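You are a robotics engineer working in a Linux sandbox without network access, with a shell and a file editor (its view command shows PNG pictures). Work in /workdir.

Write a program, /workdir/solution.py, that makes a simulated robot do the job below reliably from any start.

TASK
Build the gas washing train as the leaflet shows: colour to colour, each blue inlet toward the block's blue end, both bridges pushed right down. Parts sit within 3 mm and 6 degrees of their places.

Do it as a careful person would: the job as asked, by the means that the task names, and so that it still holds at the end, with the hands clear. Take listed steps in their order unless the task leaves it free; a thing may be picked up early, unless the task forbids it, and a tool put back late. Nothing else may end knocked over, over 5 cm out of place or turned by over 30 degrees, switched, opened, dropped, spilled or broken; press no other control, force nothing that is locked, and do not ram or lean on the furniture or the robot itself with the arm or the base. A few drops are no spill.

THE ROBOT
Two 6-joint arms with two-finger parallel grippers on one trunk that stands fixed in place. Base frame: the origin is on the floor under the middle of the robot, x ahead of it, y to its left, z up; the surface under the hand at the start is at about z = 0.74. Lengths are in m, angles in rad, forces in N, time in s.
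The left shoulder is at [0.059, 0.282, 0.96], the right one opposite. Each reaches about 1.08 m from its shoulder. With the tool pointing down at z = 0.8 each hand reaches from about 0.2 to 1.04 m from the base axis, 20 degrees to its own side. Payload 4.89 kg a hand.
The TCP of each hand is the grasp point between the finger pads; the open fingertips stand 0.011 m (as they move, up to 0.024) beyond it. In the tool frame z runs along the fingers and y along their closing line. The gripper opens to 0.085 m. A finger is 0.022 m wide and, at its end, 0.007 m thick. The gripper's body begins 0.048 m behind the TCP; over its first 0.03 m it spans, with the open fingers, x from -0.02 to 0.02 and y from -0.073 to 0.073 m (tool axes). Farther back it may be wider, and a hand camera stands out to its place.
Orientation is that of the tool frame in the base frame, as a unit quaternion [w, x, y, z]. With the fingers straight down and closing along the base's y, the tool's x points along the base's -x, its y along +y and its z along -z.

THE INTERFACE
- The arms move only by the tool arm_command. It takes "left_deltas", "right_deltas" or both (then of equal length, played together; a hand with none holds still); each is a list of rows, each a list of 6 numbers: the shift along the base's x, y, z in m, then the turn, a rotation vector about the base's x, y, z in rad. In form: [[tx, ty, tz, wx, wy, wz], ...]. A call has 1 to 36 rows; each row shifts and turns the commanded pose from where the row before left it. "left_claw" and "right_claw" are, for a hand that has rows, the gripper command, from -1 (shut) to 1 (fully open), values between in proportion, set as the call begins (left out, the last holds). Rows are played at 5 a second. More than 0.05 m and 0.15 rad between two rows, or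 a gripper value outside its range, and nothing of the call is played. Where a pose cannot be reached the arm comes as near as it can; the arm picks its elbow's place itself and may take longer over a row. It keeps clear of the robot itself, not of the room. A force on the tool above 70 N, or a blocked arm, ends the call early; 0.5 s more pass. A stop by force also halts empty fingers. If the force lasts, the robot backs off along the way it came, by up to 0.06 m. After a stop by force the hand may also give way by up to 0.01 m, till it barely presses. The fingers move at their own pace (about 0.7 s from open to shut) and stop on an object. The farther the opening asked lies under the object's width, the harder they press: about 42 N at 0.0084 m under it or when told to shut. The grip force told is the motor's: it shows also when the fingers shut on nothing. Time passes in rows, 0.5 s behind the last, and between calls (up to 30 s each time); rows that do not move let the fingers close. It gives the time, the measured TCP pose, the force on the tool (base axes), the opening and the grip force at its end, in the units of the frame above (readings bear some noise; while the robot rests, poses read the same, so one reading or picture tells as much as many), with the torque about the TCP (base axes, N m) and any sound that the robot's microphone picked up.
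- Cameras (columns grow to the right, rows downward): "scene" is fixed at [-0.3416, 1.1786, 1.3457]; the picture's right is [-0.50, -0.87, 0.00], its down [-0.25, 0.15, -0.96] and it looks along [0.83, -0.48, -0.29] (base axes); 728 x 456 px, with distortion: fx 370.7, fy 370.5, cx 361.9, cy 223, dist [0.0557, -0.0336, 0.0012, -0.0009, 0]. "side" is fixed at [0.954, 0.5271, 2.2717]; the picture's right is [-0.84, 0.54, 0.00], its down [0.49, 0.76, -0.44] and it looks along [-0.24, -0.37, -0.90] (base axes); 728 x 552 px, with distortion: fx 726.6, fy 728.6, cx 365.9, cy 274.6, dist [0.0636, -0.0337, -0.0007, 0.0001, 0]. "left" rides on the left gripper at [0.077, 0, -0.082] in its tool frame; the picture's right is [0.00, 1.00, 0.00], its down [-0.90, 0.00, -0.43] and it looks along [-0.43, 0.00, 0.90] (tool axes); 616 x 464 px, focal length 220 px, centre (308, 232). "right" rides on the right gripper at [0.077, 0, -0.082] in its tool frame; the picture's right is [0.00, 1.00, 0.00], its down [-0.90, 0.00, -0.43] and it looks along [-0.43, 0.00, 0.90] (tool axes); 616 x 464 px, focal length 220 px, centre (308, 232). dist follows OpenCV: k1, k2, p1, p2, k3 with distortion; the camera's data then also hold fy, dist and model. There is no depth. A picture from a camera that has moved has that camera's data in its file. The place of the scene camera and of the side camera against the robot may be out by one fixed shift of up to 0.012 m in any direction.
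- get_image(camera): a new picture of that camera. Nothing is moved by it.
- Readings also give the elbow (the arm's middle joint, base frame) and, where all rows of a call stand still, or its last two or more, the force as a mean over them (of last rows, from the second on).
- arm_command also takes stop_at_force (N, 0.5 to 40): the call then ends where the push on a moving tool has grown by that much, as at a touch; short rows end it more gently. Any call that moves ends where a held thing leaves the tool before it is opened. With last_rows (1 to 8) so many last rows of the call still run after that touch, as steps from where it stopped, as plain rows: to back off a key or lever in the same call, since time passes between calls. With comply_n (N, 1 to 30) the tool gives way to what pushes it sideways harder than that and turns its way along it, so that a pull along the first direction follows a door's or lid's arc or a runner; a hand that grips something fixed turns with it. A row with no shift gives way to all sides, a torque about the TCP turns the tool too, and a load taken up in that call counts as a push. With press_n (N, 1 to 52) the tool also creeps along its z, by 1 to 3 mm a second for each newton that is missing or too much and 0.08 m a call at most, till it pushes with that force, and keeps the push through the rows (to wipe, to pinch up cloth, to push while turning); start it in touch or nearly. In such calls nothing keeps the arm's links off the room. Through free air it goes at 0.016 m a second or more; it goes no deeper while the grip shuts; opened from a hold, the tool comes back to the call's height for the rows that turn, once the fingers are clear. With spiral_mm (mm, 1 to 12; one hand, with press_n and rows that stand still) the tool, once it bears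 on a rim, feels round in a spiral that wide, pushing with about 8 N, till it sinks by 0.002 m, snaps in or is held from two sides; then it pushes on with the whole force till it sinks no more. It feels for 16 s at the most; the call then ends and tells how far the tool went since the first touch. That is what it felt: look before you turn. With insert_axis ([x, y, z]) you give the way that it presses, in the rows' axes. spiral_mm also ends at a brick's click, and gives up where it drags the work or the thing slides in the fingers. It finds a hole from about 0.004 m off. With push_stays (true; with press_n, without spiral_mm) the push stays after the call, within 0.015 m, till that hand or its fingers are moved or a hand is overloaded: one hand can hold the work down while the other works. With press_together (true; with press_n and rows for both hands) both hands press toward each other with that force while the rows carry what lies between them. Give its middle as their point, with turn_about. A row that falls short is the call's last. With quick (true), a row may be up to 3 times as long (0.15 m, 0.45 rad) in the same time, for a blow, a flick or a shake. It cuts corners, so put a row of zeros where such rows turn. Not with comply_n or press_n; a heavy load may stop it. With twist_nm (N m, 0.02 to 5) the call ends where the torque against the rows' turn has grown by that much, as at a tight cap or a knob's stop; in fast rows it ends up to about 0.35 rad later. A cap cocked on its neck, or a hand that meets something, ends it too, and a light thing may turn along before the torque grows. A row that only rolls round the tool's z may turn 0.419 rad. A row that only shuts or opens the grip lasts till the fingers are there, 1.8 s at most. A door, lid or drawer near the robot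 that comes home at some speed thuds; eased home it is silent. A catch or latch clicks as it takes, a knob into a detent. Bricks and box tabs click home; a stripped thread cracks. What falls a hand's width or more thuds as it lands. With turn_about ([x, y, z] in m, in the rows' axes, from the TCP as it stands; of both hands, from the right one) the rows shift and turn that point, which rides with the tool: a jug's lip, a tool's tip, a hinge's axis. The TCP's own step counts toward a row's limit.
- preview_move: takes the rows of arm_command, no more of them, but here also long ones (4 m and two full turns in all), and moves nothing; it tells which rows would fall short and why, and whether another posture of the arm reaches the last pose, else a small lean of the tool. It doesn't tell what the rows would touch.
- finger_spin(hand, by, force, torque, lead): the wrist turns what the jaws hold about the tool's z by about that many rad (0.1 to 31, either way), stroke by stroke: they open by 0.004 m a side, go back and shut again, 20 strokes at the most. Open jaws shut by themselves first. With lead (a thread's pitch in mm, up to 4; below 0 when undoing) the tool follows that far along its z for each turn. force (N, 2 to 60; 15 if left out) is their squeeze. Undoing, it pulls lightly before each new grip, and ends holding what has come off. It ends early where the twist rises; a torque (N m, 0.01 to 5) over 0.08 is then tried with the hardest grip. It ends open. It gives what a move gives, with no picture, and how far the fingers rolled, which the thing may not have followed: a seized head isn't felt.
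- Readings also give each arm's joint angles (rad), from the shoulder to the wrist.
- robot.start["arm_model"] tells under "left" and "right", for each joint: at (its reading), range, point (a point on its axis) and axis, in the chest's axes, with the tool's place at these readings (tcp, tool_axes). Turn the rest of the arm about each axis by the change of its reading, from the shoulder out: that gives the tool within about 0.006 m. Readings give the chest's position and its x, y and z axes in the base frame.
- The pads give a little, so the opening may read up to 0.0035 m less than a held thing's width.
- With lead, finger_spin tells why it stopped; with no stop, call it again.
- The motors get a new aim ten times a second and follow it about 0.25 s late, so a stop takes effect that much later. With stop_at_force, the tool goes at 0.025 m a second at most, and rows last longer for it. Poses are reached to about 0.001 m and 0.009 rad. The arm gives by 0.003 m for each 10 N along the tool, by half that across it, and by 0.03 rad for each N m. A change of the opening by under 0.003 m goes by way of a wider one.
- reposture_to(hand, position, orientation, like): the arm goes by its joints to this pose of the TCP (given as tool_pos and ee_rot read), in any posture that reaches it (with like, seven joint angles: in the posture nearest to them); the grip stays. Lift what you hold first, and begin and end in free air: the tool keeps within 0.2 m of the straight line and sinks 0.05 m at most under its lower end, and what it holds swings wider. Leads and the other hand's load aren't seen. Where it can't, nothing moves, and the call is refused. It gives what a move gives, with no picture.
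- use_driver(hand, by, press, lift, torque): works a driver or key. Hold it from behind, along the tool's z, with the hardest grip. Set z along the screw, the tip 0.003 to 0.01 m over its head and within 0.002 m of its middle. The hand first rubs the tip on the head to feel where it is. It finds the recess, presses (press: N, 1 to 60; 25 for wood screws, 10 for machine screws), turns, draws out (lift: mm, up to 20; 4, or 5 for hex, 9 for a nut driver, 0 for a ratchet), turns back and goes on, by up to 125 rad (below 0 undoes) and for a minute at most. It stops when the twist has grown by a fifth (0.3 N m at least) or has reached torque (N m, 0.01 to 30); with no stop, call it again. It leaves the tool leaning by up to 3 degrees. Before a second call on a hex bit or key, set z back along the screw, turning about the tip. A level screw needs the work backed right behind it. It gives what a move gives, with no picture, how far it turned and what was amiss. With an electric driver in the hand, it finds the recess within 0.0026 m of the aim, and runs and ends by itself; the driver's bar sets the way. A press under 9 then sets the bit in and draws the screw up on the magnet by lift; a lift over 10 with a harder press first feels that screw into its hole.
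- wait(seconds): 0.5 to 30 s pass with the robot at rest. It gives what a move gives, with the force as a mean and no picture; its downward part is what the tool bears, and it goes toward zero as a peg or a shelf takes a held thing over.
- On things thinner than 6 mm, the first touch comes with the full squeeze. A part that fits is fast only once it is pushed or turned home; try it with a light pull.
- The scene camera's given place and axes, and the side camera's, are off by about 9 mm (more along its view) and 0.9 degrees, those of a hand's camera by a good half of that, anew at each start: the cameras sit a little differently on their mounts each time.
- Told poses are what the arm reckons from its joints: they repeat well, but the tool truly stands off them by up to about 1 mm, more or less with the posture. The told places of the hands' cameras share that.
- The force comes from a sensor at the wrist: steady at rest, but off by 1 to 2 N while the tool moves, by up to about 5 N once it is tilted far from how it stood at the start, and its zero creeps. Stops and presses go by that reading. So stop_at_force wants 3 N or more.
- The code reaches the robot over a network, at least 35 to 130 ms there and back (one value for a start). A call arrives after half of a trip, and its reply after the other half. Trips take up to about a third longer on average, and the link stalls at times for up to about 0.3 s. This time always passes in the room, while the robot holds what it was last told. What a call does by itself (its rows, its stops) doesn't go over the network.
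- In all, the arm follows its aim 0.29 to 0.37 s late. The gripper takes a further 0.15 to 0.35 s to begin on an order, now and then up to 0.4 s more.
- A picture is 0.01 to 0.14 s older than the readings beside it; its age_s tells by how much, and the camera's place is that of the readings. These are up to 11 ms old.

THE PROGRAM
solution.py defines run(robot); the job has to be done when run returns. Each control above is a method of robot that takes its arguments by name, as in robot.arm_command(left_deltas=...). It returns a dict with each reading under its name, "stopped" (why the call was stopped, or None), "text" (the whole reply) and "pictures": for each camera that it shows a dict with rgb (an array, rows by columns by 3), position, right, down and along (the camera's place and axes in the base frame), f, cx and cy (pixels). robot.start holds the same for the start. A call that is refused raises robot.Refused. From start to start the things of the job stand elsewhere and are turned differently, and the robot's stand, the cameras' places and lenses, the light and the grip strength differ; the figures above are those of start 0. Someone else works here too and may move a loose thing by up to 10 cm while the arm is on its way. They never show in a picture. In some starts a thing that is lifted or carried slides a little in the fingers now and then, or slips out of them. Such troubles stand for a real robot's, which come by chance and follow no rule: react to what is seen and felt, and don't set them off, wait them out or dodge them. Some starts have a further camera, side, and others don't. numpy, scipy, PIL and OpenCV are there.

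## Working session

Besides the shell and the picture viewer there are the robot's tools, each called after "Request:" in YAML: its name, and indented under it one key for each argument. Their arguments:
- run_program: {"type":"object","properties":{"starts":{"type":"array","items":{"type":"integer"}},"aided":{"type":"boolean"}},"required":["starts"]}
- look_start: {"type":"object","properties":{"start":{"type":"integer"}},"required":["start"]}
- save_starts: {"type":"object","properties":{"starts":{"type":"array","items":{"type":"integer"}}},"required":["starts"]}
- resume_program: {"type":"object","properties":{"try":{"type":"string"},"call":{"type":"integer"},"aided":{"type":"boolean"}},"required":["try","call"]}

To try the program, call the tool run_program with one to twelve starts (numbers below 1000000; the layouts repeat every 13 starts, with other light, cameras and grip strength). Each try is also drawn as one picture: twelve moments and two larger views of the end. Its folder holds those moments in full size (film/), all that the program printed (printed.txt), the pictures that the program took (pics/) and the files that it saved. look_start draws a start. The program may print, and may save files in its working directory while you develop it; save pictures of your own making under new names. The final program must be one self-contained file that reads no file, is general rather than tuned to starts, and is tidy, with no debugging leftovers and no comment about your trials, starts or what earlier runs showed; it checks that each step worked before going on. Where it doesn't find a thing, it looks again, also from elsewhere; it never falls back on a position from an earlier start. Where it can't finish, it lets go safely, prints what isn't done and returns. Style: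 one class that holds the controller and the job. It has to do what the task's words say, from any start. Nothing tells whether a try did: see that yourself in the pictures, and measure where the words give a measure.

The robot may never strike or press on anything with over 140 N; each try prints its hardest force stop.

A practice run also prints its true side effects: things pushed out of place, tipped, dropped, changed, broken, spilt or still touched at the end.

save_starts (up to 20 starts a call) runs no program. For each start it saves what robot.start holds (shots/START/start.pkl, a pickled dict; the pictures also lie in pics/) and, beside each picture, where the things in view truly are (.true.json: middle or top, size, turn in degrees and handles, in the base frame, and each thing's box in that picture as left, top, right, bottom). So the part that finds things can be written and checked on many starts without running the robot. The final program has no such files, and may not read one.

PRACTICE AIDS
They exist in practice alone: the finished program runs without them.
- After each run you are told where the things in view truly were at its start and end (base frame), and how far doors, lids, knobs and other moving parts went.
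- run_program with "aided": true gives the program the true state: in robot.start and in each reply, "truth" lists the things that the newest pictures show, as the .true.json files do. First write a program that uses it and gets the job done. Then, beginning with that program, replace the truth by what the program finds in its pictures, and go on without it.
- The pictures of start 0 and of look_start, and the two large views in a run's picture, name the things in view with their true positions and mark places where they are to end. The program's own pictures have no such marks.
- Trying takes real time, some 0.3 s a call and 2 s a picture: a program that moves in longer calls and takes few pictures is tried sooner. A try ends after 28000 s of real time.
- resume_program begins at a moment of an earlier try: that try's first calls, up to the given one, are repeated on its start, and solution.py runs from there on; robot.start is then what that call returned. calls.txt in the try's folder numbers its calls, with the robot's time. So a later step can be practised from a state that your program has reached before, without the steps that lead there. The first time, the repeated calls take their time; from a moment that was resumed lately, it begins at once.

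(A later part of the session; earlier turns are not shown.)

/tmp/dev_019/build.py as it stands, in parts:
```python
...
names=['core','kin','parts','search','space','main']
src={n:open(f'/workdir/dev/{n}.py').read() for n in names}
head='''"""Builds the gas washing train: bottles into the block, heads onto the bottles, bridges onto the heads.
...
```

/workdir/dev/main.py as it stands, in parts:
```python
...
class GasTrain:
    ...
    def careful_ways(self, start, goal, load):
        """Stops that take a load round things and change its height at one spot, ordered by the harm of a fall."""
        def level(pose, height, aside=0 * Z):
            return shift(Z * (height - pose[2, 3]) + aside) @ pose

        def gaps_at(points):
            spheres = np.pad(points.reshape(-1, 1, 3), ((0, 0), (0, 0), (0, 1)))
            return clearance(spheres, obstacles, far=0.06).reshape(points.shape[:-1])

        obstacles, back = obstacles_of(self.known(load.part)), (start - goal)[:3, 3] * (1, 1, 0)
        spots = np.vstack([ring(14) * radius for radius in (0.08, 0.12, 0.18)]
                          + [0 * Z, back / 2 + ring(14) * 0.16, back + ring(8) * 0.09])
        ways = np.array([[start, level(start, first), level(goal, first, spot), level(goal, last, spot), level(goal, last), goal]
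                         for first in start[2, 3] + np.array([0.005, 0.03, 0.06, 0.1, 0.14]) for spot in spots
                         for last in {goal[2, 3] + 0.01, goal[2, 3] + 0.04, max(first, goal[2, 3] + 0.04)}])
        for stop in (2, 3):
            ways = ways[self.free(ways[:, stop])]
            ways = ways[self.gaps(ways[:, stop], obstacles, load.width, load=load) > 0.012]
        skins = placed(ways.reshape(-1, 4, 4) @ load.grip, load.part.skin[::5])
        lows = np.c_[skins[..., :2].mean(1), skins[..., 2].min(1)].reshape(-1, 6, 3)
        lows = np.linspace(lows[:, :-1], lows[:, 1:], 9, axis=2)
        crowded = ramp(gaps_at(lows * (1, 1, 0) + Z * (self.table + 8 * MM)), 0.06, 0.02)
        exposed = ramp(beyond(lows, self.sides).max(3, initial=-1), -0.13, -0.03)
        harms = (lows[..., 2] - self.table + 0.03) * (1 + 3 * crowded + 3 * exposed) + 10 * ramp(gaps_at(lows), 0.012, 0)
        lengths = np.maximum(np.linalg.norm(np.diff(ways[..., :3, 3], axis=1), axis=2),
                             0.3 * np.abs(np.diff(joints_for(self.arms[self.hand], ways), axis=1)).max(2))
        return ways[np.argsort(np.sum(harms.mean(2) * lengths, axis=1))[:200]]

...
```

```bash
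cd /workdir; sed -n 520,1000p dev/main.py
```

```text
        period = {"bottle": 1e-6, "head": 2 * np.pi, "bridge": np.pi}[part.kind]
        return np.array([np.hypot(*offset[:2, 3]), abs(offset[2, 3]), tilt_of(offset),
                         abs((yaw_of(offset) + period / 2) % period - period / 2)])

    def in_place(self, part):
        """A part is set right once if it is off by more than its own close limits; then the job's tolerance holds."""
        if not part.checked or self.holds(part) or not self.entered(part):
            return False
        return self.covered(part) or np.all(self.errors(part) < (TOLERANCE if part.adjusted else part.limits))

    # Planning

    def exits(self, part):
        """Ways, as lists of shifts, by which a part comes free of what it rests on or stands in."""
        obstacles, axis = obstacles_of(self.known(part)), part.pose[:3, 2]
        resting = piece_gaps(placed(part.pose[None], part.skin), obstacles)[:, 0]
        standing = tilt_of(part.pose) < 0.3
        held = standing and resting.min() < -2.5 * MM
        ways = [[axis * 0.15]] if held else [[Z * 0.15], [unit(axis + Z) * 0.15]]
        ways += [[Z * 0.006, Z * 0.006 + out * far, Z * 0.15 + out * far] for far in (0.025, 0.06)
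                 for out in ([axis] * (not standing) + list(ring(8))) * (not held)]
        found = []
        for way in ways:
            shifts = np.vstack([np.linspace(a, b, int(np.linalg.norm(b - a) / 0.005) + 2)[1:]
                                for a, b in zip([0 * Z] + way, way)])
            gaps = piece_gaps(placed(np.array([shift(step) @ part.pose for step in shifts]), part.skin), obstacles)
            allowed = np.where(held & (resting < -2.5 * MM), -1, np.minimum(resting - 1.5 * MM, 1.5 * MM))
            clear = np.flatnonzero((gaps.min(0) > 0.012) & (shifts[:, 2] > 0.018))
            end = clear[0] + 1 if len(clear) else len(shifts)
            scraping = np.max(allowed[:, None] - gaps[:, :end], initial=0)
            found.append(Record(shifts=shifts[:end], cost=0.3 * len(way) + scraping / (2 * MM)))
        return sorted(found, key=lambda way: way.cost)[:4]

    def stroke_costs(self, hand, poses, width, opening, shifts, obstacles):
        """What it costs to reach these gripping poses with open fingers and to move from them with shut ones."""
        costs = np.where(lean_of(poses) < MOST_LEAN, lean_of(poses) ** 2, np.inf)
        gaps = np.ones(len(poses))
        stations = [(poses @ shift(-Z * back), opening) for back in (0, BACK_OFF, 0.02, 0.045)]
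        stations += [(shift(step) @ poses, width) for step in [0 * Z] + list(shifts[::-max(len(shifts) // 4, 1)])]
        for station, gape in stations:
            live = np.flatnonzero(np.isfinite(costs) & (gaps > 1 * MM))
            costs[live[~self.free(station[live], hand)]] = np.inf
            live = live[np.isfinite(costs[live])]
            gaps[live] = np.minimum(gaps[live], self.gaps(station[live], obstacles, gape, hand))
        return costs + tightness(gaps)

    def picks(self, part, hand, handles, exits):
        """The grips by which a hand can take a part where it is, the best first."""
        obstacles, picks = obstacles_of(self.known(part)), []
        for grip in handles:
            poses, best = part.pose @ grip.poses, {}
            for way, (spare, extra) in itertools.product(exits, ((0.016, 0), (0.008, 0.4))):
                open_ = np.array([index for index in range(len(poses))
                                  if index not in best or best[index].cost > grip.costs[index] + way.cost + extra + 1.2], int)
                costs = self.stroke_costs(hand, poses[open_], grip.width, grip.width + spare, way.shifts, obstacles)
                for index, cost in zip(open_, costs + grip.costs[open_] + way.cost + extra):
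                    if cost < (best[index].cost if index in best else np.inf):
                        best[index] = Record(part=part, hand=hand, cost=cost, width=grip.width, exit=way.shifts,
                                             opening=grip.width + spare, grip=invert(grip.poses[index]),
                                             basis=grip.frames[index], fits=grip.fits[index])
            picks += best.values()
        for pick in picks:
            pick.cost += sum(1.5 for tried in part.failed if np.abs(tried - pick.grip)[:3, :3].max() < 0.35)
        return sorted(picks, key=lambda pick: pick.cost)

    def pairings(self, picks, goals, goal_costs, entry):
        """Yields (pick, goal) for which the part can also be put down, the cheapest first."""
        if not picks or not len(goals):
            return
        part, hand = picks[0].part, picks[0].hand
        skip = self.hosts(part)[0].solids[1:] if part.kind == "head" else ()
        obstacles = obstacles_of(self.known(part), skip)
        poses = (goals[None] @ invert(np.array([pick.grip for pick in picks]))[:, None]).reshape(-1, 4, 4)
        starts = joints_for(self.arms[hand], part.pose @ invert(np.array([pick.grip for pick in picks])))
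        swings = np.abs(joints_for(self.arms[hand], poses).reshape(len(picks), -1, 6) - starts[:, None]).max(2)
        base = (np.array([pick.cost for pick in picks])[:, None] + goal_costs + 0.05 * np.nan_to_num(swings, nan=99)).ravel()
        widths = np.repeat([pick.width for pick in picks], len(goals))
        order = np.argsort(base + lean_of(poses) ** 2)
        order = order[lean_of(poses[order]) < MOST_LEAN]
        shifts = np.linspace(0, entry, 5)[1:, None] * Z
        for first in range(0, min(len(order), 6000), 500):
            batch = order[first:first + 500]
            costs = base[batch]
            for width in np.unique(widths[batch]):
                same = widths[batch] == width
                costs[same] += self.stroke_costs(hand, poses[batch[same]], width, width + 0.01, shifts, obstacles)
            for index in np.argsort(costs)[:min(np.isfinite(costs).sum(), 25)]:
                pick, goal = divmod(batch[index], len(goals))
                yield Record(**{**vars(picks[pick]), "cost": costs[index], "goal": goals[goal], "entry": entry, "turn": None})

    def connected(self, plan):
        """Whether the arm has a free way from lifting the part to above its goal."""
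        start = shift(plan.exit[-1]) @ plan.part.pose @ invert(plan.grip)
        goal = shift(Z * plan.entry) @ plan.goal @ invert(plan.grip)
        return self.route(start, goal, plan.width, plan, plan.hand) is not None

    def plan_fitting(self, part, picks):
        """A plan that takes the part to its place; a head may go in turned, to be set right afterwards."""
        yaws = np.arange(0, 2 * np.pi, np.pi if part.kind == "bridge" else np.pi / 12)
        goals = np.array([self.seat(part) @ upright((0, 0, 0), yaw) for yaw in yaws])
        costs = (part.kind == "head") * (yaws > 0) * (0.8 - 0.1 * np.cos(yaws))
        plans = self.pairings([pick for pick in picks if pick.fits][:80], goals, costs, part.entries[0])
        plan = next((plan for plan in itertools.islice(plans, 40) if self.connected(plan)), None)
        if plan:
            plan.turn = yaw_of(invert(self.seat(part)) @ plan.goal)
        return plan

    def resting_places(self, part):
        """Poses on the table, near the things known to stand on it, in which a part can be left; and their costs."""
        corners = np.array(self.table_points)[:, :2]
        spread = 0.1 if len(self.sides) > 2 else -0.04
        spots = np.array(list(itertools.product(*map(np.arange, corners.min(0) - 0.1, corners.max(0) + 0.1, (0.035, 0.035)))))
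        spots = spots[beyond(spots, ConvexHull(corners).equations).max(1) < spread]
        margins = -beyond(spots, self.sides).max(1, initial=-1)
        rests = [frame(rotation, -rotation @ part.anchor * (1, 1, 0) - Z * (part.skin[:, :3] @ rotation[2]).min())
                 for rotation in resting_turns(part)]
        poses = np.array([upright((x, y, self.table), yaw) @ rest for x, y in spots[margins > 0.07] for rest in rests
                          for yaw in np.arange(12) * np.pi / 6]).reshape(-1, 4, 4)
        gaps = clearance(placed(poses, part.skin[::4]), obstacles_of(self.known(part)), far=0.07)
        costs = 2 * ramp(gaps, 0.07, 0.025) + 4 * ramp(gaps, 0.025, 0.01) + np.linalg.norm((poses - part.pose)[:, :2, 3], axis=1)
        costs += ramp(beyond(poses[:, :3, 3], self.sides).max(1, initial=-1), -0.14, -0.07)
        return poses[gaps > 0.01], costs[gaps > 0.01]

    def plan_setting_down(self, part, picks, onward):
        """A plan that moves a part to a free spot; with onward, one from where it can be fitted."""
        poses, costs = self.resting_places(part)
        costs = costs + self.chance.uniform(0, 0.5, len(costs))
        chosen = np.argsort(costs)[:150]
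        poses[:, 2, 3] += 3 * MM * bool(self.held)
        start, plans, seen = part.pose, [], []
        entry = 0.11 if self.held and self.held.askew else 0.04
        for plan in itertools.islice(self.pairings(picks[:40], poses[chosen], costs[chosen], entry), 120):
            if any(np.array_equal(plan.goal, goal) for goal in seen) or not (self.held or self.connected(plan)):
                continue
            seen.append(plan.goal)
            if not onward:
                return plan
            part.pose = plan.goal
            handles = part.handles[:2 if part.kind == "bridge" else 1]
            after = self.plan_fitting(part, self.picks(part, self.hand, handles, self.exits(part)[:1]))
            part.pose = start
            if after:
                plan.cost += after.cost
                plans.append(plan)
            if len(plans) > 4 or len(seen) > 30:
                break
        return min(plans, key=lambda plan: plan.cost, default=None)

    def plan(self, part):
        """The next transfer that brings a part nearer to its place; it has a .turn if it ends there."""
        hands, exits = (self.hand, HANDS[self.hand == "left"]), self.exits(part)
        for hand in hands:
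            for handles, bearable in ((part.handles[:1], 3.6), (part.handles, 4.5)):
                picks = self.picks(part, hand, handles, exits)
                direct = self.plan_fitting(part, picks)
                if direct and direct.cost < bearable:
                    return direct
            detour = self.plan_setting_down(part, picks, True)
            if direct and (not detour or direct.cost < detour.cost):
                return direct
            if detour:
                return detour
        blockers = [other for other in self.loose if other.pose is not None and not self.entered(other)
                    and np.linalg.norm(other.pose[:3, 3] - part.pose[:3, 3]) < 0.15]
        blockers.sort(key=lambda other: np.linalg.norm(other.pose[:3, 3] - part.pose[:3, 3]))
        for other, hand in itertools.product(blockers, hands):
            picks = self.picks(other, hand, other.handles + spare_handles(other), self.exits(other))
            plan = self.plan_setting_down(other, picks, False)
            if plan:
                return plan
        raise RuntimeError(f"the {part.name} cannot be gripped")

    # Handling

    def slide(self, step, stride, force):
        """Shifts the tool in rows of this length; tells whether it got there without meeting that force."""
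        return self.follow(straight(np.eye(4), shift(step), stride), stop_at_force=force)

    def withdraw(self, step, force):
        """Shifts the tool away from its work, beyond the first few centimetres only as far as the arm is free."""
        steps = np.linspace(0, 1, 11)[1:, None] * step
        allowed = self.free(np.array([shift(way) @ self.tool() for way in steps])) | (np.linalg.norm(steps, axis=1) < 0.031)
        self.slide(steps[np.cumprod(allowed).sum() - 1], 0.005, force)

    def set_fingers(self, width):
        self.follow(self.tool()[None], width)

    def grip_holds(self):
        """Whether the fingers hold the part by the piece that was planned."""
        return -3.5 * MM < self.width() - self.held.width < 2.5 * MM

    def grasp(self, plan):
        part = plan.part
        self.travel(part.pose @ invert(plan.grip) @ shift(-Z * BACK_OFF), plan.opening)
        view = self.picture()
        trial = moved(part, part.pose, (0.5 * MM, 0.5 * MM, 0.3 * MM, 0.002, 0.002, 0.002))
        refine([trial], [view], self.known(part), (3, 2, 1.5))
        self.note("hover", trial, step_between(part.pose, trial.pose) * 1000)
        if trial.support < 0.3 and trial.samples > 10:
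            self.doubt(part, view)
        self.confirm([view], part.pose[:3, 3], part)
        part.pose = trial.pose
        grip = part.pose @ invert(plan.grip)
        above = grip @ shift(-Z * (BACK_OFF - 0.01))
        part.failed.append(plan.grip)
        if not self.follow(np.vstack([straight(view.tool, above, 0.005), straight(above, grip, 0.005)[1:]]),
                           stop_at_force=6):
            raise RuntimeError(f"the fingers met something at the {part.name}")
        self.held, plan.lifted, plan.askew, part.checked = plan, False, False, False
        self.set_fingers(0)
        if not self.grip_holds():
            raise RuntimeError(f"the fingers missed the {part.name}")

    def lift(self):
        """Takes the gripped part out of where it is; one that sticks, or slips while it is still low, is put back."""
        plan, start = self.held, self.tool()
        try:
            if not self.follow(np.array([shift(step) for step in [0 * Z] + list(plan.exit)]), stop_at_force=12):
                raise RuntimeError(f"the {plan.part.name} did not come free")
            plan.exit, plan.lifted = [0 * Z], True
            self.gauge()
        except RuntimeError:
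            self.set_fingers(0)
            plan.lifted &= self.tool()[2, 3] - start[2, 3] > 0.07
            if self.width() > EMPTY and not plan.lifted:
                self.slide((start - self.tool())[:3, 3], 2 * MM, 5)
            raise

    def gauge(self):
        """Measures in one picture how the part sits in the fingers; a bottle seen end on shows only its slide."""
        plan, view = self.held, self.picture()
        part, others = plan.part, self.known(plan.part)
        visible = np.eye(6)[2] if part.kind == "bottle" and plan.grip[2, 2] < -0.9 else np.ones(6)
        firm = moved(part, part.pose, visible * (0.3 * MM, 0.3 * MM, 0.2 * MM, 0.004, 0.004, 0.02))
        firm.basis = plan.basis
        firm.solids = [Record(**{**vars(body), "tone": "any"}) if body.tone == "white" else body for body in part.solids]
        trials = []
        refine([firm], [view], others, (3, 2, 1.5))
        for pivot, slide in itertools.product((0, -0.15, 0.15), (0, -4 * MM, 4 * MM)):
            guess = part.pose @ plan.basis @ twist(visible * (0, 0, slide, 0, pivot, 0)) @ invert(plan.basis)
            trials.append(moved(firm, guess, visible * (3 * MM, 0.3 * MM, 3 * MM, 0.02, 0.1, 0.1)))
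            refine(trials[-1:], [view], others, (8, 5, 3, 2, 1.5))
            if max(firm.support, trials[-1].support) > 0.75:
                break
        slipped = max(trials, key=lambda trial: trial.support)
        best = slipped if slipped.support > firm.support + 0.08 else firm
        self.note("gauge", best, "%.2f %.2f" % (firm.support, slipped.support), step_between(part.pose, slipped.pose) * 1000)
        in_sight = firm.samples > (15 if plan.fits else 60)
        if not self.grip_holds() or in_sight and best.support < 0.35:
            plan.askew = True
            raise RuntimeError(f"the {part.name} has slipped")
        if best.support >= 0.35 and firm.samples > 15:
            part.pose, plan.grip = best.pose, invert(view.tool) @ best.pose
        return view

    def goal_of(self, plan):
        """Where the held part meets its hosts, with the turn that the plan gives it."""
        part, hosts = plan.part, self.hosts(plan.part)
        seat = min(self.seats(part), key=lambda seat: np.linalg.norm(seat[:3, 3] - plan.goal[:3, 3]))
        if part.kind == "head":
            seat[:2, 3] = hosts[0].pose[:2, 3]
        elif part.kind == "bridge" and not self.entered(part):
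            tips = [apply(head.pose, np.array([side * NIPPLE_X, 0, NIPPLE_TOP]) * MM) for head, side in zip(hosts, (1, -1))]
            seat = span(*tips, (BRIDGE_SEAT - NIPPLE_TOP) * MM)
        return seat @ upright((0, 0, 0), plan.turn)

    def line_up(self, plan, height, aside=0 * Z):
        """Brings the held part to stand straight above its place; returns how high it is."""
        part = plan.part
        for _ in range(4):
            view = self.gauge()
            self.align([view])
            for host in self.hosts(part):
                trial = moved(host, host.pose, np.multiply((0.2 * MM, 0.2 * MM, 0, 0, 0, 0.005), 1 if host.checked else 4))
                refine([trial], [view], self.known(host), (2, 1.5) if host.checked else (4, 2, 1.5))
                self.note("   host", trial, step_between(host.pose, trial.pose) * 1000)
                host.pose = trial.pose
            error = step_between(part.pose, shift(Z * height + aside) @ self.goal_of(plan))
            self.note("   error", error * 1000)
            error[np.abs(error) < (0.25 * MM, 0.25 * MM, 1 * MM, 0.01, 0.01, 9 if part.kind == "bottle" else 0.012)] = 0
            part.pose = frame(turn(error[3:]) @ part.pose[:3, :3], part.pose[:3, 3] + error[:3])
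            if error.any() and not self.follow(straight(view.tool, part.pose @ invert(plan.grip), 0.004), stop_at_force=6):
                raise RuntimeError(f"the {part.name} met something above its place")
            if np.linalg.norm(error[:2]) < part.play and abs(error[2]) < 2 * MM and np.linalg.norm(error[3:]) < 0.03:
                break
        return part.pose[2, 3] - self.goal_of(plan)[2, 3]

    def press_home(self, plan, height):
        """Lowers the held part and, where it needs that, feels it in or pushes it down; tells whether it is in."""
        part, bottom = plan.part, self.tool()[2, 3] - height
        self.slide(-Z * (height + 3 * MM), 1.2 * MM, 5)
        left = self.tool()[2, 3] - bottom
        if part.pushed[0] < left < part.pushed[1] and part.kind == "bottle":
            self.follow(self.tool()[None], press_n=9, spiral_mm=4, insert_axis=[0, 0, -1])
        elif part.pushed[0] < left < part.pushed[1]:
            self.slide(-Z * (left + 9 * MM), 1 * MM, 15)
        self.gauge()
        self.note("   left", left * 1000, (self.tool()[2, 3] - bottom) * 1000, (part.pose - self.goal_of(plan))[2, 3] * 1000)
        return (part.pose - self.goal_of(plan))[2, 3] < part.home and tilt_of(part.pose) < 0.12

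    def release(self):
        """Opens the fingers a little and draws them back."""
        if self.held:
            self.set_fingers(max(self.held.width, self.width()) + 0.01)
            self.held = None
        self.withdraw(-self.tool()[:3, 2] * BACK_OFF, 8)

    def fit(self, plan):
        """Carries the held part to its place and puts it in; where it meets a rim, tries again a little aside."""
        part = plan.part
        self.travel(shift(Z * plan.entry) @ plan.goal @ invert(plan.grip))
        for height, lower in zip(part.entries, part.entries[1:]):
            if not self.slide(Z * (lower - self.line_up(plan, height)), 0.004, 5):
                raise RuntimeError(f"the {part.name} met something above its place")
        swing = unit(np.cross(Z, self.tool()[:3, 1])) * 2.2 * part.play
        for along, across in ((0, 0), (1, 0), (-1, 0), (0, 1), (0, -1), (2, 0), (-2, 0)):
            height = self.line_up(plan, part.entries[-1], along * swing + across * np.cross(Z, swing))
            top = self.tool()[2, 3]
            if self.press_home(plan, height):
                return
            for host in self.hosts(part):
                host.checked = False
            self.slide(Z * (top - self.tool()[2, 3]), 0.004, 25)
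        raise RuntimeError(f"the {part.name} does not go in")

    def set_down(self, plan):
        """Carries the held part to a free spot and lowers it until it rests on the table."""
        self.travel(shift(Z * plan.entry) @ plan.goal @ invert(plan.grip))
        self.confirm([self.picture()], plan.goal[:3, 3], plan.part)
        if self.slide(-Z * (plan.entry - 0.012), 3 * MM, 4):
            self.slide(-Z * 0.04, 1.2 * MM, 3)

    def deliver(self):
        """Puts the held part in its place if it is due and the grip allows it, and else on a free spot."""
        pick, part = self.held, self.held.part
        plan = (pick.due and self.plan_fitting(part, [pick]) or pick.onward and self.plan_setting_down(part, [pick], True)
                or self.plan_setting_down(part, [pick], False))
        if not plan:
            raise RuntimeError(f"there is no room to put the {part.name} down")
        self.note("DELIVER", plan.turn, plan.goal[:3, 3] * 1000, "lean", lean_of(plan.goal @ invert(plan.grip)))
        self.held, plan.tries = plan, pick.tries + 1
        if plan.turn is None:
            self.set_down(plan)
        else:
            self.fit(plan)
        part.pose = plan.goal if plan.turn is None else self.goal_of(plan)
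        part.failed, part.adjusted = [], 0
        self.release()

    def adjust(self, part):
        """Grips a part that is in its place from above, and turns and pushes it right."""
        arm, obstacles = self.arms[self.hand], obstacles_of(self.known(part))
        lift, seat = shift(Z * 1.5 * MM * (part.kind != "bridge")), self.seat(part)
        own_turn = yaw_of(invert(seat) @ part.pose)
        own_turn = {"bottle": own_turn, "head": 0, "bridge": np.pi * round(own_turn / np.pi)}[part.kind]
        height = max((part.pose - seat)[2, 3], 0)
        goal, plans = seat @ upright(Z * height, own_turn), []
        for pick in self.picks(part, self.hand, part.handles[:1], [Record(shifts=[lift[:3, 3]], cost=0)])[:40]:
            joints = joints_for(arm, lift @ np.array([part.pose, goal]) @ invert(pick.grip))
            if pick.grip[2, 2] < -0.99 and np.isfinite(joints).all():
                poses = sweep(arm, *joints, 0.02)
                if self.free(poses).all() and self.gaps(poses, obstacles, pick.width + 0.01).min() > 1 * MM:
                    plans.append(Record(**vars(pick), goal=goal, turn=own_turn, total=pick.cost + 0.02 * len(poses)))
        part.adjusted += 1
        if not plans:
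            raise RuntimeError(f"the {part.name} cannot be set right")
        plan = min(plans, key=lambda plan: plan.total)
        self.note("ADJUST", part)
        self.grasp(plan)
        self.slide(lift[:3, 3], 1 * MM, 25)
        self.follow(sweep(arm, *joints_for(arm, lift @ np.array([part.pose, goal]) @ invert(plan.grip)), 0.025))
        if self.press_home(plan, self.line_up(plan, height + lift[2, 3])):
            part.pose = self.goal_of(plan)
        self.release()

    def fetch(self, part):
        """Picks up the part, or else a thing that is in its way."""
        plan = self.plan(part)
        self.note("PLAN", plan.part, plan.hand, plan.turn, plan.cost, "lean", lean_of(plan.part.pose @ invert(plan.grip)),
                  lean_of(plan.goal @ invert(plan.grip)))
        if plan.hand != self.hand or plan.part is not part:
            self.use(plan.hand)
            self.inspect(plan.part)
        plan.due, plan.onward, plan.tries = plan.turn is not None, plan.part is part, 0
        self.grasp(plan)
        self.lift()

    def retreat(self):
        """Gets clear after a step has failed; a lifted part stays in the fingers, unless it sits askew in them."""
        plan = self.held
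        if plan and plan.lifted:
            self.set_fingers(0)
        if plan and plan.lifted and self.width() > EMPTY:
            self.withdraw(Z * np.clip(self.table + 0.26 - self.tool()[2, 3], 1 * MM, 0.15), 25)
            plan.askew |= not self.grip_holds()
            plan.due &= not plan.askew and plan.tries < 2
            plan.onward &= not plan.askew
            if plan.askew and plan.tries < 3:
                self.deliver()
        elif plan or self.tool()[2, 3] < self.table + 0.2:
            self.release()

    def review(self):
        """Looks the whole train over; a part that is not as it was left has to be checked again."""
        views = list(itertools.islice(self.close_ups(self.heads[1]), 3))
        self.align(views)
        for part in self.loose:
            trial = moved(part, part.pose, (0.3 * MM,) * 3 + (0.003,) * 3)
            refine([trial], views, self.known(part), (2, 1.5))
            part.checked = trial.support > 0.5 and np.linalg.norm((trial.pose - part.pose)[:3, 3]) < 1.5 * MM
            self.note("RESULT", trial, part.checked, self.errors(part) * 1000)

    def unfinished(self):
        return [part for part in self.loose if not self.in_place(part)]

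    def advance(self):
        """Takes the next step with the first part, in the leaflet's order, that is not in its place."""
        part = self.unfinished()[0]
        if not part.checked:
            self.inspect(part)
        elif self.entered(part) and part.adjusted < 3:
            self.adjust(part)
        else:
            self.fetch(part)

    def build(self):
        """Works through the leaflet's steps, each time from what is seen; returns when all is in place."""
        astray, reviewed, setbacks = True, False, 0
        for _ in range(160):
            try:
                if astray:
                    self.retreat()
                    self.survey()
                    astray = False
                elif self.held:
                    self.deliver()
                    reviewed = False
                elif self.unfinished():
                    self.advance()
                elif reviewed:
                    break
                else:
                    self.review()
                    reviewed = True
            except (RuntimeError, ValueError, self.robot.Refused) as setback:
                print(f"Looking again: {setback}.")
                self.note("SETBACK", setback)
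                astray, reviewed, setbacks = True, False, setbacks + 1
                if setbacks > PATIENCE:
                    break

    def let_go(self):
        """Leaves a part that is still held on a free spot or, failing that, on whatever lies under it."""
        try:
            if self.held and self.held.lifted and self.width() > EMPTY:
                self.held.due = self.held.onward = False
                self.deliver()
        except (RuntimeError, self.robot.Refused):
            if self.held:
                self.slide(-Z * (self.tool()[2, 3] - self.table), 3 * MM, 3)
        if self.held or self.tool()[2, 3] < self.table + 0.2:
            self.release()

    def work(self):
        """Does the job, leaves the hands clear and tells what is not done."""
        self.build()
        try:
            self.let_go()
            self.park()
        except (RuntimeError, self.robot.Refused) as setback:
            print(f"The arm stays where it is: {setback}.")
        names = [part.name for part in self.unfinished()]
        print(f"Not done: {', '.join(names)} not in place." if names else "The gas washing train is built.")


def run(robot):
    GasTrain(robot).work()
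```

```bash
cd /workdir; python3 dev/build.py dev; cat dev/devrun.py; cat dev/sumup.py | head -40
```

```text
1973 lines; longest 290
# development wrapper: logging around the real class
import sys,pickle,time,traceback
import numpy as np
from main import *
import main
main.PATIENCE=4
np.set_printoptions(precision=1,suppress=True,linewidth=200)
def fmt(w):
    if isinstance(w,Record) and hasattr(w,'solids'):
        if w.pose is None: return f'<{w.name} none>'
        R=w.pose[:3,:3]
        return '<%s %s yaw %.1f tilt %.1f sup %.2f/%d>'%(w.name,np.round(w.pose[:3,3]*1000,1),np.degrees(yaw_of(w.pose)),np.degrees(np.arccos(np.clip(R[2,2],-1,1))),w.support,w.samples)
    if isinstance(w,(float,np.floating)): return '%.4g'%w
    return str(w)
class Dev(GasTrain):
    def __init__(s,robot):
        s.log=[]; s.t0=time.time(); s.calls=0; s.out=sys.stdout if type(robot).__name__=='Mock' else open('notes.txt','w')
        super().__init__(robot)
    def note(s,*w):
        if w[0]=='SETBACK' and not isinstance(w[1],RuntimeError): print(traceback.format_exc(),file=s.out)
        print('[%d p%d t%.0f]'%(s.calls,len(s.log)-1,s.reading['time_s']),*map(fmt,w),flush=True,file=s.out)
    def view_of(s,hand,picture):
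        v=super().view_of(hand,picture); v.index=len(s.log)
        s.log.append(dict(hand=hand,picture=picture,reading={k:v for k,v in s.reading.items() if k not in('pictures','arm_model')},calibrated=hand in s.calibrated,
            held=s.held and dict(vars(s.held),part=[p is s.held.part for p in s.everything()].index(True)),
            poses=[None if p.pose is None else p.pose.copy() for p in s.everything()]))
        return v
    def everything(s): return [s.block,s.rack,s.leaflet]+s.loose if hasattr(s,'loose') else []
    def picture(s):
        s.calls+=1; return super().picture()
    def follow(s,poses,width=None,**o):
        s.calls+=(len(poses)+35)//36
        ok=super().follow(poses,width,**o); r=s.reading; h=s.hand
        extra=[l[:90] for l in r['text'].split('\n') if not l.startswith(('left_','right_','chest','time','stopped')) and 'joints allow' not in l]
        if not ok or extra or width==0: s.note('  move',len(poses),o.get('stop_at_force'),r[h+'_tool_pos'],'F',r[h+'_ft_force'],'w',r[h+'_width'],(r['stopped'] or '').replace('(right hand): the force on the tool changed by as much as was asked','F').split('; the commanded')[0],extra or '')
        return ok
    def save(s):
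        pickle.dump(dict(sides=s.sides,log=s.log,trims=s.trims,table=s.table,start={k:v for k,v in s.robot.start.items() if k!='truth'},poses=[p.pose for p in s.everything()]),open('log.pkl','wb'))
        print('real time %.0f s, cpu %.0f s'%(time.time()-s.t0,time.process_time()))
def develop(robot,job=None):
    j=Dev(robot)
    try: (job or Dev.work)(j)
    except Exception as e:
        j.note(traceback.format_exc()); print('EXC',repr(e))
    j.save()
import sys,re,glob
# one line a run: setbacks, contacts, retries, hardest force
for d in sorted(glob.glob(f'/workdir/runs/{sys.argv[1]}_*')):
    t=open(d+'/notes.txt').read()
    F=[float(sum(float(x)**2 for x in m.split(','))**.5) for m in re.findall(r' F \[([^\]]*)\]',t)]
    print(d.split('/')[-1],'plans',t.count('] PLAN'),'adjusts',t.count('ADJUST'),'presses',t.count('   left'),'Fmax %.0f'%max(F),'leant',t.count('leant'),'left hand',' left ' in ''.join(l[l.index('>'):] for l in t.split('\n') if 'PLAN' in l),
      'sounds',re.findall(r'(thud|crack|click|shatter)',t),[(m[0],m[1][:40]) for m in re.findall(r'p(\d+) t\d+\] SETBACK (.*)',t)])
```

```bash
cd /workdir; cat dev/core.py
```

```text
import functools
import itertools
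from types import SimpleNamespace as Record

import cv2
import numpy as np
from scipy import ndimage
from scipy.spatial.transform import Rotation

X, Y, Z = np.eye(3)
MM = 0.001
FREE = 1.0
TINTS = {"pale red": (0.82, -0.41, -0.41), "pale yellow": (0.53, 0.27, -0.8), "pale green": (-0.63, 0.77, -0.14)}


def frame(rotation=np.eye(3), position=(0, 0, 0)):
    pose = np.eye(4)
    pose[:3, :3] = rotation
    pose[:3, 3] = position
    return pose


def turn(vector):
    return Rotation.from_rotvec(vector).as_matrix()


def shift(vector):
    return frame(position=vector)


def twist(six):
    return frame(turn(six[3:]), six[:3])


def upright(position, yaw):
    return frame(turn(Z * yaw), position)


def yaw_of(pose):
    return np.arctan2(pose[1, 0], pose[0, 0])


def tilt_of(pose):
    return np.arccos(np.clip(pose[2, 2], -1, 1))


def invert(pose):
    return np.linalg.inv(pose)


def apply(pose, points):
    return np.asarray(points) @ pose[:3, :3].T + pose[:3, 3]


def unit(vectors):
    vectors = np.asarray(vectors, float)
    return vectors / (np.linalg.norm(vectors, axis=-1, keepdims=True) + 1e-12)


def ring(count):
    angles = np.arange(count) * 2 * np.pi / count
    return np.c_[np.cos(angles), np.sin(angles), np.zeros(count)]


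def solid(points, sides, skin, pose, tone=None, clear=False):
    """A convex piece: its corners, its faces, closer bounds with bevels, and points spread over its surface."""
    normals = np.vstack([ring(sides), Z, -Z, unit(ring(8) + Z), unit(ring(8) - Z), ring(4) @ turn(Z * np.pi / 4)])
    points, normals = apply(pose, points), normals @ pose[:3, :3].T
    centre, bounds = (points.min(0) + points.max(0)) / 2, np.c_[normals, -(points @ normals.T).max(0)]
    return Record(points=points, planes=bounds[:sides + 2], bounds=bounds, skin=apply(pose, skin), tone=tone,
                  clear=clear, centre=centre, radius=np.linalg.norm(points - centre, axis=1).max())


def lathe(profile, x=0.0, y=0.0, z=0.0, lean=0.0, tone=None, clear=False):
    """A round piece from (radius, height) pairs in millimetres, its axis leaning toward x."""
    radii, heights = np.array(profile).T * MM
    points = np.vstack([ring(36) * radius + Z * height for radius, height in zip(radii, heights)])
    skin = np.vstack([ring(int(radii.max() / MM) + 2) * np.interp(height, heights, radii) + Z * height
                      for height in np.linspace(heights[0], heights[-1], int(np.ptp(heights) / (6 * MM)) + 2)])
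    return solid(points, 12, skin, frame(turn(Y * np.radians(lean)), np.array([x, y, z]) * MM), tone, clear)


def box(xs, ys, zs, pose=np.eye(4)):
    points = np.array(list(itertools.product(xs, ys, zs))) * MM
    return solid(points, 4, points, pose)


def edge_marks(corners, tone=None, normal=Z, closed=True, step=4.0):
    """Samples of a flat outline that runs anticlockwise round its normal: point, way out, normal."""
    corners = np.array(corners, float)
    rows = []
    for a, b in list(zip(corners, np.roll(corners, -1, 0)))[:None if closed else -1]:
        count = max(1, int(np.linalg.norm(b - a) / step))
        out = unit(np.cross(b - a, normal))
        rows += [np.r_[(a + (b - a) * (i + 0.5) / count) * MM, out, normal] for i in range(count)]
    return Record(rows=np.array(rows), tone=tone)


def rectangle_marks(xs, ys, z, tone=None, step=4.0):
    return edge_marks([(xs[i], ys[j], z) for i, j in ((0, 0), (1, 0), (1, 1), (0, 1))], tone, step=step)


def circle_marks(x, y, z, radius, tone=None, count=24):
    out = ring(count)
    return Record(rows=np.c_[(out * radius + (x, y, z)) * MM, out, np.tile(Z, (count, 1))], tone=tone)


def band_marks(radius, zs, tone, count=72):
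    out = ring(count)
    rows = [np.c_[(out * radius + Z * z) * MM, np.tile(way, (count, 1)), out] for z, way in zip(zs, (-Z, Z))]
    return Record(rows=np.vstack(rows), tone=tone)


def ramp(values, low, high):
    return np.clip((values - low) / (high - low), 0, 1)


def white_gains(rgb):
    pixels = cv2.blur(rgb, (5, 5)).reshape(-1, 3).astype(np.float32)
    top, low = pixels.max(1), pixels.min(1)
    pixels = pixels[(top < 245) & (top > 60) & (top - low < 0.22 * top)]
    if len(pixels) < 500:
        return np.ones(3, np.float32)
    bright = pixels[pixels[:, 1] >= np.quantile(pixels[:, 1], 0.85)]
    white = np.median(bright, axis=0)
    return np.clip(white.mean() / white, 0.85, 1.18).astype(np.float32)


def tone_maps(image):
    hue, sat, val = cv2.split(cv2.cvtColor(cv2.GaussianBlur(image, (0, 0), 0.6), cv2.COLOR_RGB2HSV))
    lit = ramp(sat * val, 12, 24)

    def near(middle, width):
        return ramp(np.abs((hue - middle + 180) % 360 - 180), width + 8, width)

    maps = {"red": near(2, 14) * ramp(sat, 0.28, 0.45) * lit,
            "yellow": near(47, 10) * ramp(sat, 0.36, 0.52) * ramp(sat * val, 40, 70),
            "green": near(135, 28) * ramp(sat, 0.18, 0.33) * lit,
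            "blue": near(226, 11) * ramp(sat, 0.42, 0.54) * lit,
            "white": ramp(sat, 0.3, 0.2) * ramp(val, 70, 130) * ramp(image[..., 0] / (image[..., 2] + 1), 0.9, 0.98)}
    return {tone: values.astype(np.float32) for tone, values in maps.items()}


def sample(image, pixels):
    shape = pixels.shape[:-1]
    flat = pixels.reshape(-1, 2).astype(np.float32)
    padded = np.zeros((-(-len(flat) // 512) * 512, 2), np.float32)
    padded[:len(flat)] = flat
    values = cv2.remap(image, padded.reshape(-1, 512, 2), None, cv2.INTER_LINEAR)
    return values.reshape(len(padded), *image.shape[2:])[:len(flat)].reshape(shape + image.shape[2:])


def camera_pose(view):
    return view.told @ view.trim


def project(view, local):
    depth = np.maximum(local[..., 2:], 0.01)
    return local[..., :2] / depth * view.focal + view.centre


def pixels_of(view, points):
    return project(view, apply(invert(camera_pose(view)), points))


def hidden(eye, points, parts, skip=()):
    """Which points have a solid of the parts between themselves and the eye."""
    result = np.zeros(len(points), bool)
    for part in parts:
        back = invert(part.pose)
        start, rays = apply(back, eye), (points - eye) @ part.pose[:3, :3]
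        lengths = np.linalg.norm(rays, axis=1)
        for body in part.solids:
            if any(body is other for other in skip):
                continue
            to_centre = body.centre - start
            along = rays @ to_centre / lengths
            close = np.flatnonzero(to_centre @ to_centre - along ** 2 < body.radius ** 2)
            if not len(close):
                continue
            height = body.planes[:, :3] @ start + body.planes[:, 3] + 0.3 * MM
            slope = rays[close] @ body.planes[:, :3].T
            crossing = -height / np.where(np.abs(slope) < 1e-9, 1e-9, slope)
            enter = np.where(slope < -1e-9, crossing, 0).max(1)
            leave = np.where(slope >= -1e-9, crossing, 9).min(1)
            result[close] |= (enter < leave) & (enter < 1 - 0.5 * MM / lengths[close])
    return result


def outlines(part, view, others):
    """Visible edge samples of a part: (tone, points in the base frame, pixels, normals in the picture)."""
    camera = camera_pose(view)
    eye, to_camera = camera[:3, 3], invert(camera) @ part.pose
    groups = []
    for body in part.solids:
        local = apply(to_camera, body.points)
        end_on = abs(unit(local.mean(0)) @ to_camera[:3, 2]) > 0.7
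        if body.tone is None or local[:, 2].min() < 0.02 or part.kind == "bottle" and end_on:
            continue
        flat = project(view, local)
        order = cv2.convexHull(flat.astype(np.float32), returnPoints=False)[:, 0]
        order = np.r_[order, order[0]]
        steps = np.diff(flat[order], axis=0)
        run = np.r_[0, np.cumsum(np.linalg.norm(steps, axis=1) + 1e-9)]
        count = int(np.clip(run[-1] / 2.0, 8, 70))
        at = (np.arange(count) + 0.5) * run[-1] / count
        side = np.searchsorted(run, at) - 1
        share = ((at - run[side]) / (run[side + 1] - run[side]))[:, None]
        points = body.points[order[side]] * (1 - share) + body.points[order[side + 1]] * share
        groups.append((body, body.tone, points, unit(steps[side][:, ::-1] * (1, -1))))
    for marks in part.marks:
        points, out, normal = np.split(marks.rows, 3, axis=1)
        facing = np.sum(unit(apply(invert(part.pose), eye) - points) * normal, axis=1) > 0.25
        facing &= apply(to_camera, points)[:, 2] > 0.075
        points, out, normal = points[facing], out[facing], normal[facing]
        here, across, along = (project(view, apply(to_camera, points + step * MM))
                               for step in (0, out, np.cross(normal, out)))
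        normals = unit((along - here)[:, ::-1] * (1, -1))
        normals *= np.sign(np.sum(normals * (across - here), axis=1, keepdims=True))
        groups.append((None, marks.tone, points, normals))
    found, glass = [], [body for body in part.solids if body.clear]
    for body, tone, points, normals in groups:
        if not len(points):
            continue
        points = apply(part.pose, points)
        pixels = pixels_of(view, points)
        keep = sample(view.open, pixels) > 0.99
        keep[keep] = ~hidden(eye, points[keep], others + [part] * (part.kind != "bottle"), [body] + glass)
        if keep.any():
            found.append((tone, points[keep], pixels[keep], normals[keep]))
    return found


def find_edges(view, tone, pixels, normals, reach):
    """Along each normal, the offset in pixels of the best edge of that tone, and its strength."""
    offsets = np.arange(-reach - 2.5, reach + 2.51, 0.5)
    line = pixels[:, None] + normals[:, None] * offsets[:, None]
    colours = sample(view.image, line)
    contrast = np.linalg.norm(colours[:, 7:-3] - colours[:, 3:-7], axis=2)
    strength = contrast / (contrast + 25)
    if tone not in (None, "any"):
        inside = sample(view.maps[tone.removeprefix("pale ")], line)
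        drop = inside[:, 2:-8] - inside[:, 8:-2]
        if tone in TINTS:
            tints = (colours - colours.mean(2, keepdims=True)) / (colours.sum(2, keepdims=True) + 30)
            own, change = tints[:, 2:-8], tints[:, 2:-8] - tints[:, 8:-2]
            drop = np.maximum(drop, ramp(change @ TINTS[tone], 0.02, 0.08) * ramp(unit(change) @ TINTS[tone], 0.6, 0.8)
                              * ramp(unit(own) @ TINTS[tone], 0.75, 0.9))
        if tone == "white":
            brighter = colours[:, 3:-7].min(2) > colours[:, 7:-3].min(2)
            drop = np.maximum(drop, 0.7 * inside[:, 2:-8] * brighter)
        strength = strength * np.clip(drop, 0, 1)
    best = np.argmax(strength * np.exp(-0.5 * (offsets[5:-5] / (reach + 0.5)) ** 2), axis=1)
    rows = np.arange(len(best))
    window = colours[rows[:, None], best[:, None] + np.arange(11)]
    slopes = np.diff(window, axis=1)
    slopes = np.maximum(np.einsum("nkc,nc->nk", slopes, unit(slopes[:, 3:7].sum(1))), 0)
    slopes = np.maximum(slopes - 0.3 * slopes[:, 2:8].max(1, keepdims=True), 0) * (0.3, 0.7, 1, 1, 1, 1, 1, 1, 0.7, 0.3)
    fine = slopes @ (np.arange(10) - 4.5) / (slopes.sum(1) + 1e-6) * 0.5
    return offsets[best + 5] + fine, strength[rows, best]


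def refine(parts, views, others=(), reaches=(5, 3, 2, 1.5), trim=None):
    """Fits the parts' poses to the edges in the views; with trim, a camera's mount too.

    part.slack holds how far each of its six freedoms may go, in the axes part.basis.
    Each part gets .support, the share of its visible outline that lies on an edge."""
    count = 6 * len(parts) + 6
    slack = np.concatenate([part.slack for part in parts] + [[6 * MM] * 3 + [0.012] * 3])
    stiffness = 1 / np.maximum(slack, 1e-7) ** 2
    total = np.zeros(count)
    for reach in reaches:
        rows, misses, weights, owners = [], [], [], []
        for view in views:
            camera = camera_pose(view)
            for index, part in enumerate(parts):
                rest = [other for other in list(parts) + list(others) if other is not part]
                basis = part.pose @ part.basis
                for tone, points, pixels, normals in outlines(part, view, rest):
                    miss, strength = find_edges(view, tone, pixels, normals, reach)
                    local = apply(invert(camera), points)
                    pull = np.c_[normals, -np.sum(normals * local[:, :2], axis=1) / local[:, 2]]
                    pull *= view.focal / local[:, 2:]
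                    own = pull @ camera[:3, :3].T @ basis[:3, :3]
                    row = np.zeros((len(points), count))
                    row[:, 6 * index:6 * index + 6] = np.c_[own, np.cross(apply(invert(basis), points), own)]
                    if view.trim is trim:
                        row[:, -6:] = -np.c_[pull, np.cross(local, pull)]
                    rows.append(row)
                    misses.append(miss)
                    weights.append(ramp(strength, 0.12, 0.45) * (0.6 if tone in ("white", "any", None) else 1))
                    owners.append(np.full(len(points), index))
        if not rows:
            for part in parts:
                part.support, part.samples = 0.0, 0
            return
        rows, misses, weights, owners = (np.concatenate(a) for a in (rows, misses, weights, owners))
        step = np.zeros(count)
        for scale in np.array([1.0, 0.6, 0.4, 0.3, 0.3]) * reach:
            robust = weights / (1 + ((misses - rows @ step) / scale) ** 2) ** 2
            step = np.linalg.solve(rows.T @ (rows * robust[:, None]) + np.diag(stiffness),
                                   rows.T @ (robust * misses) - stiffness * total)
        total += step
        on_edge = (np.abs(misses - rows @ step) < 1.0) & (weights > 0.2)
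        for index, part in enumerate(parts):
            part.pose = part.pose @ part.basis @ twist(step[6 * index:6 * index + 6]) @ invert(part.basis)
            part.samples = int(np.sum(owners == index))
            part.support = on_edge[owners == index].sum() / max(part.samples, 1)
        if trim is not None:
            trim[:] = trim @ twist(step[-6:])
```

```bash
cd /workdir; python3 - <<'E'
import sys
sys.path.insert(0,'/workdir/dev'); from ed import *
sub('main','np.array([0.005, 0.03, 0.06, 0.1, 0.14])','np.array([0.005, 0.038, 0.065, 0.1, 0.14])')
E
python3 dev/build.py dev
```

```text
1973 lines; longest 290
```

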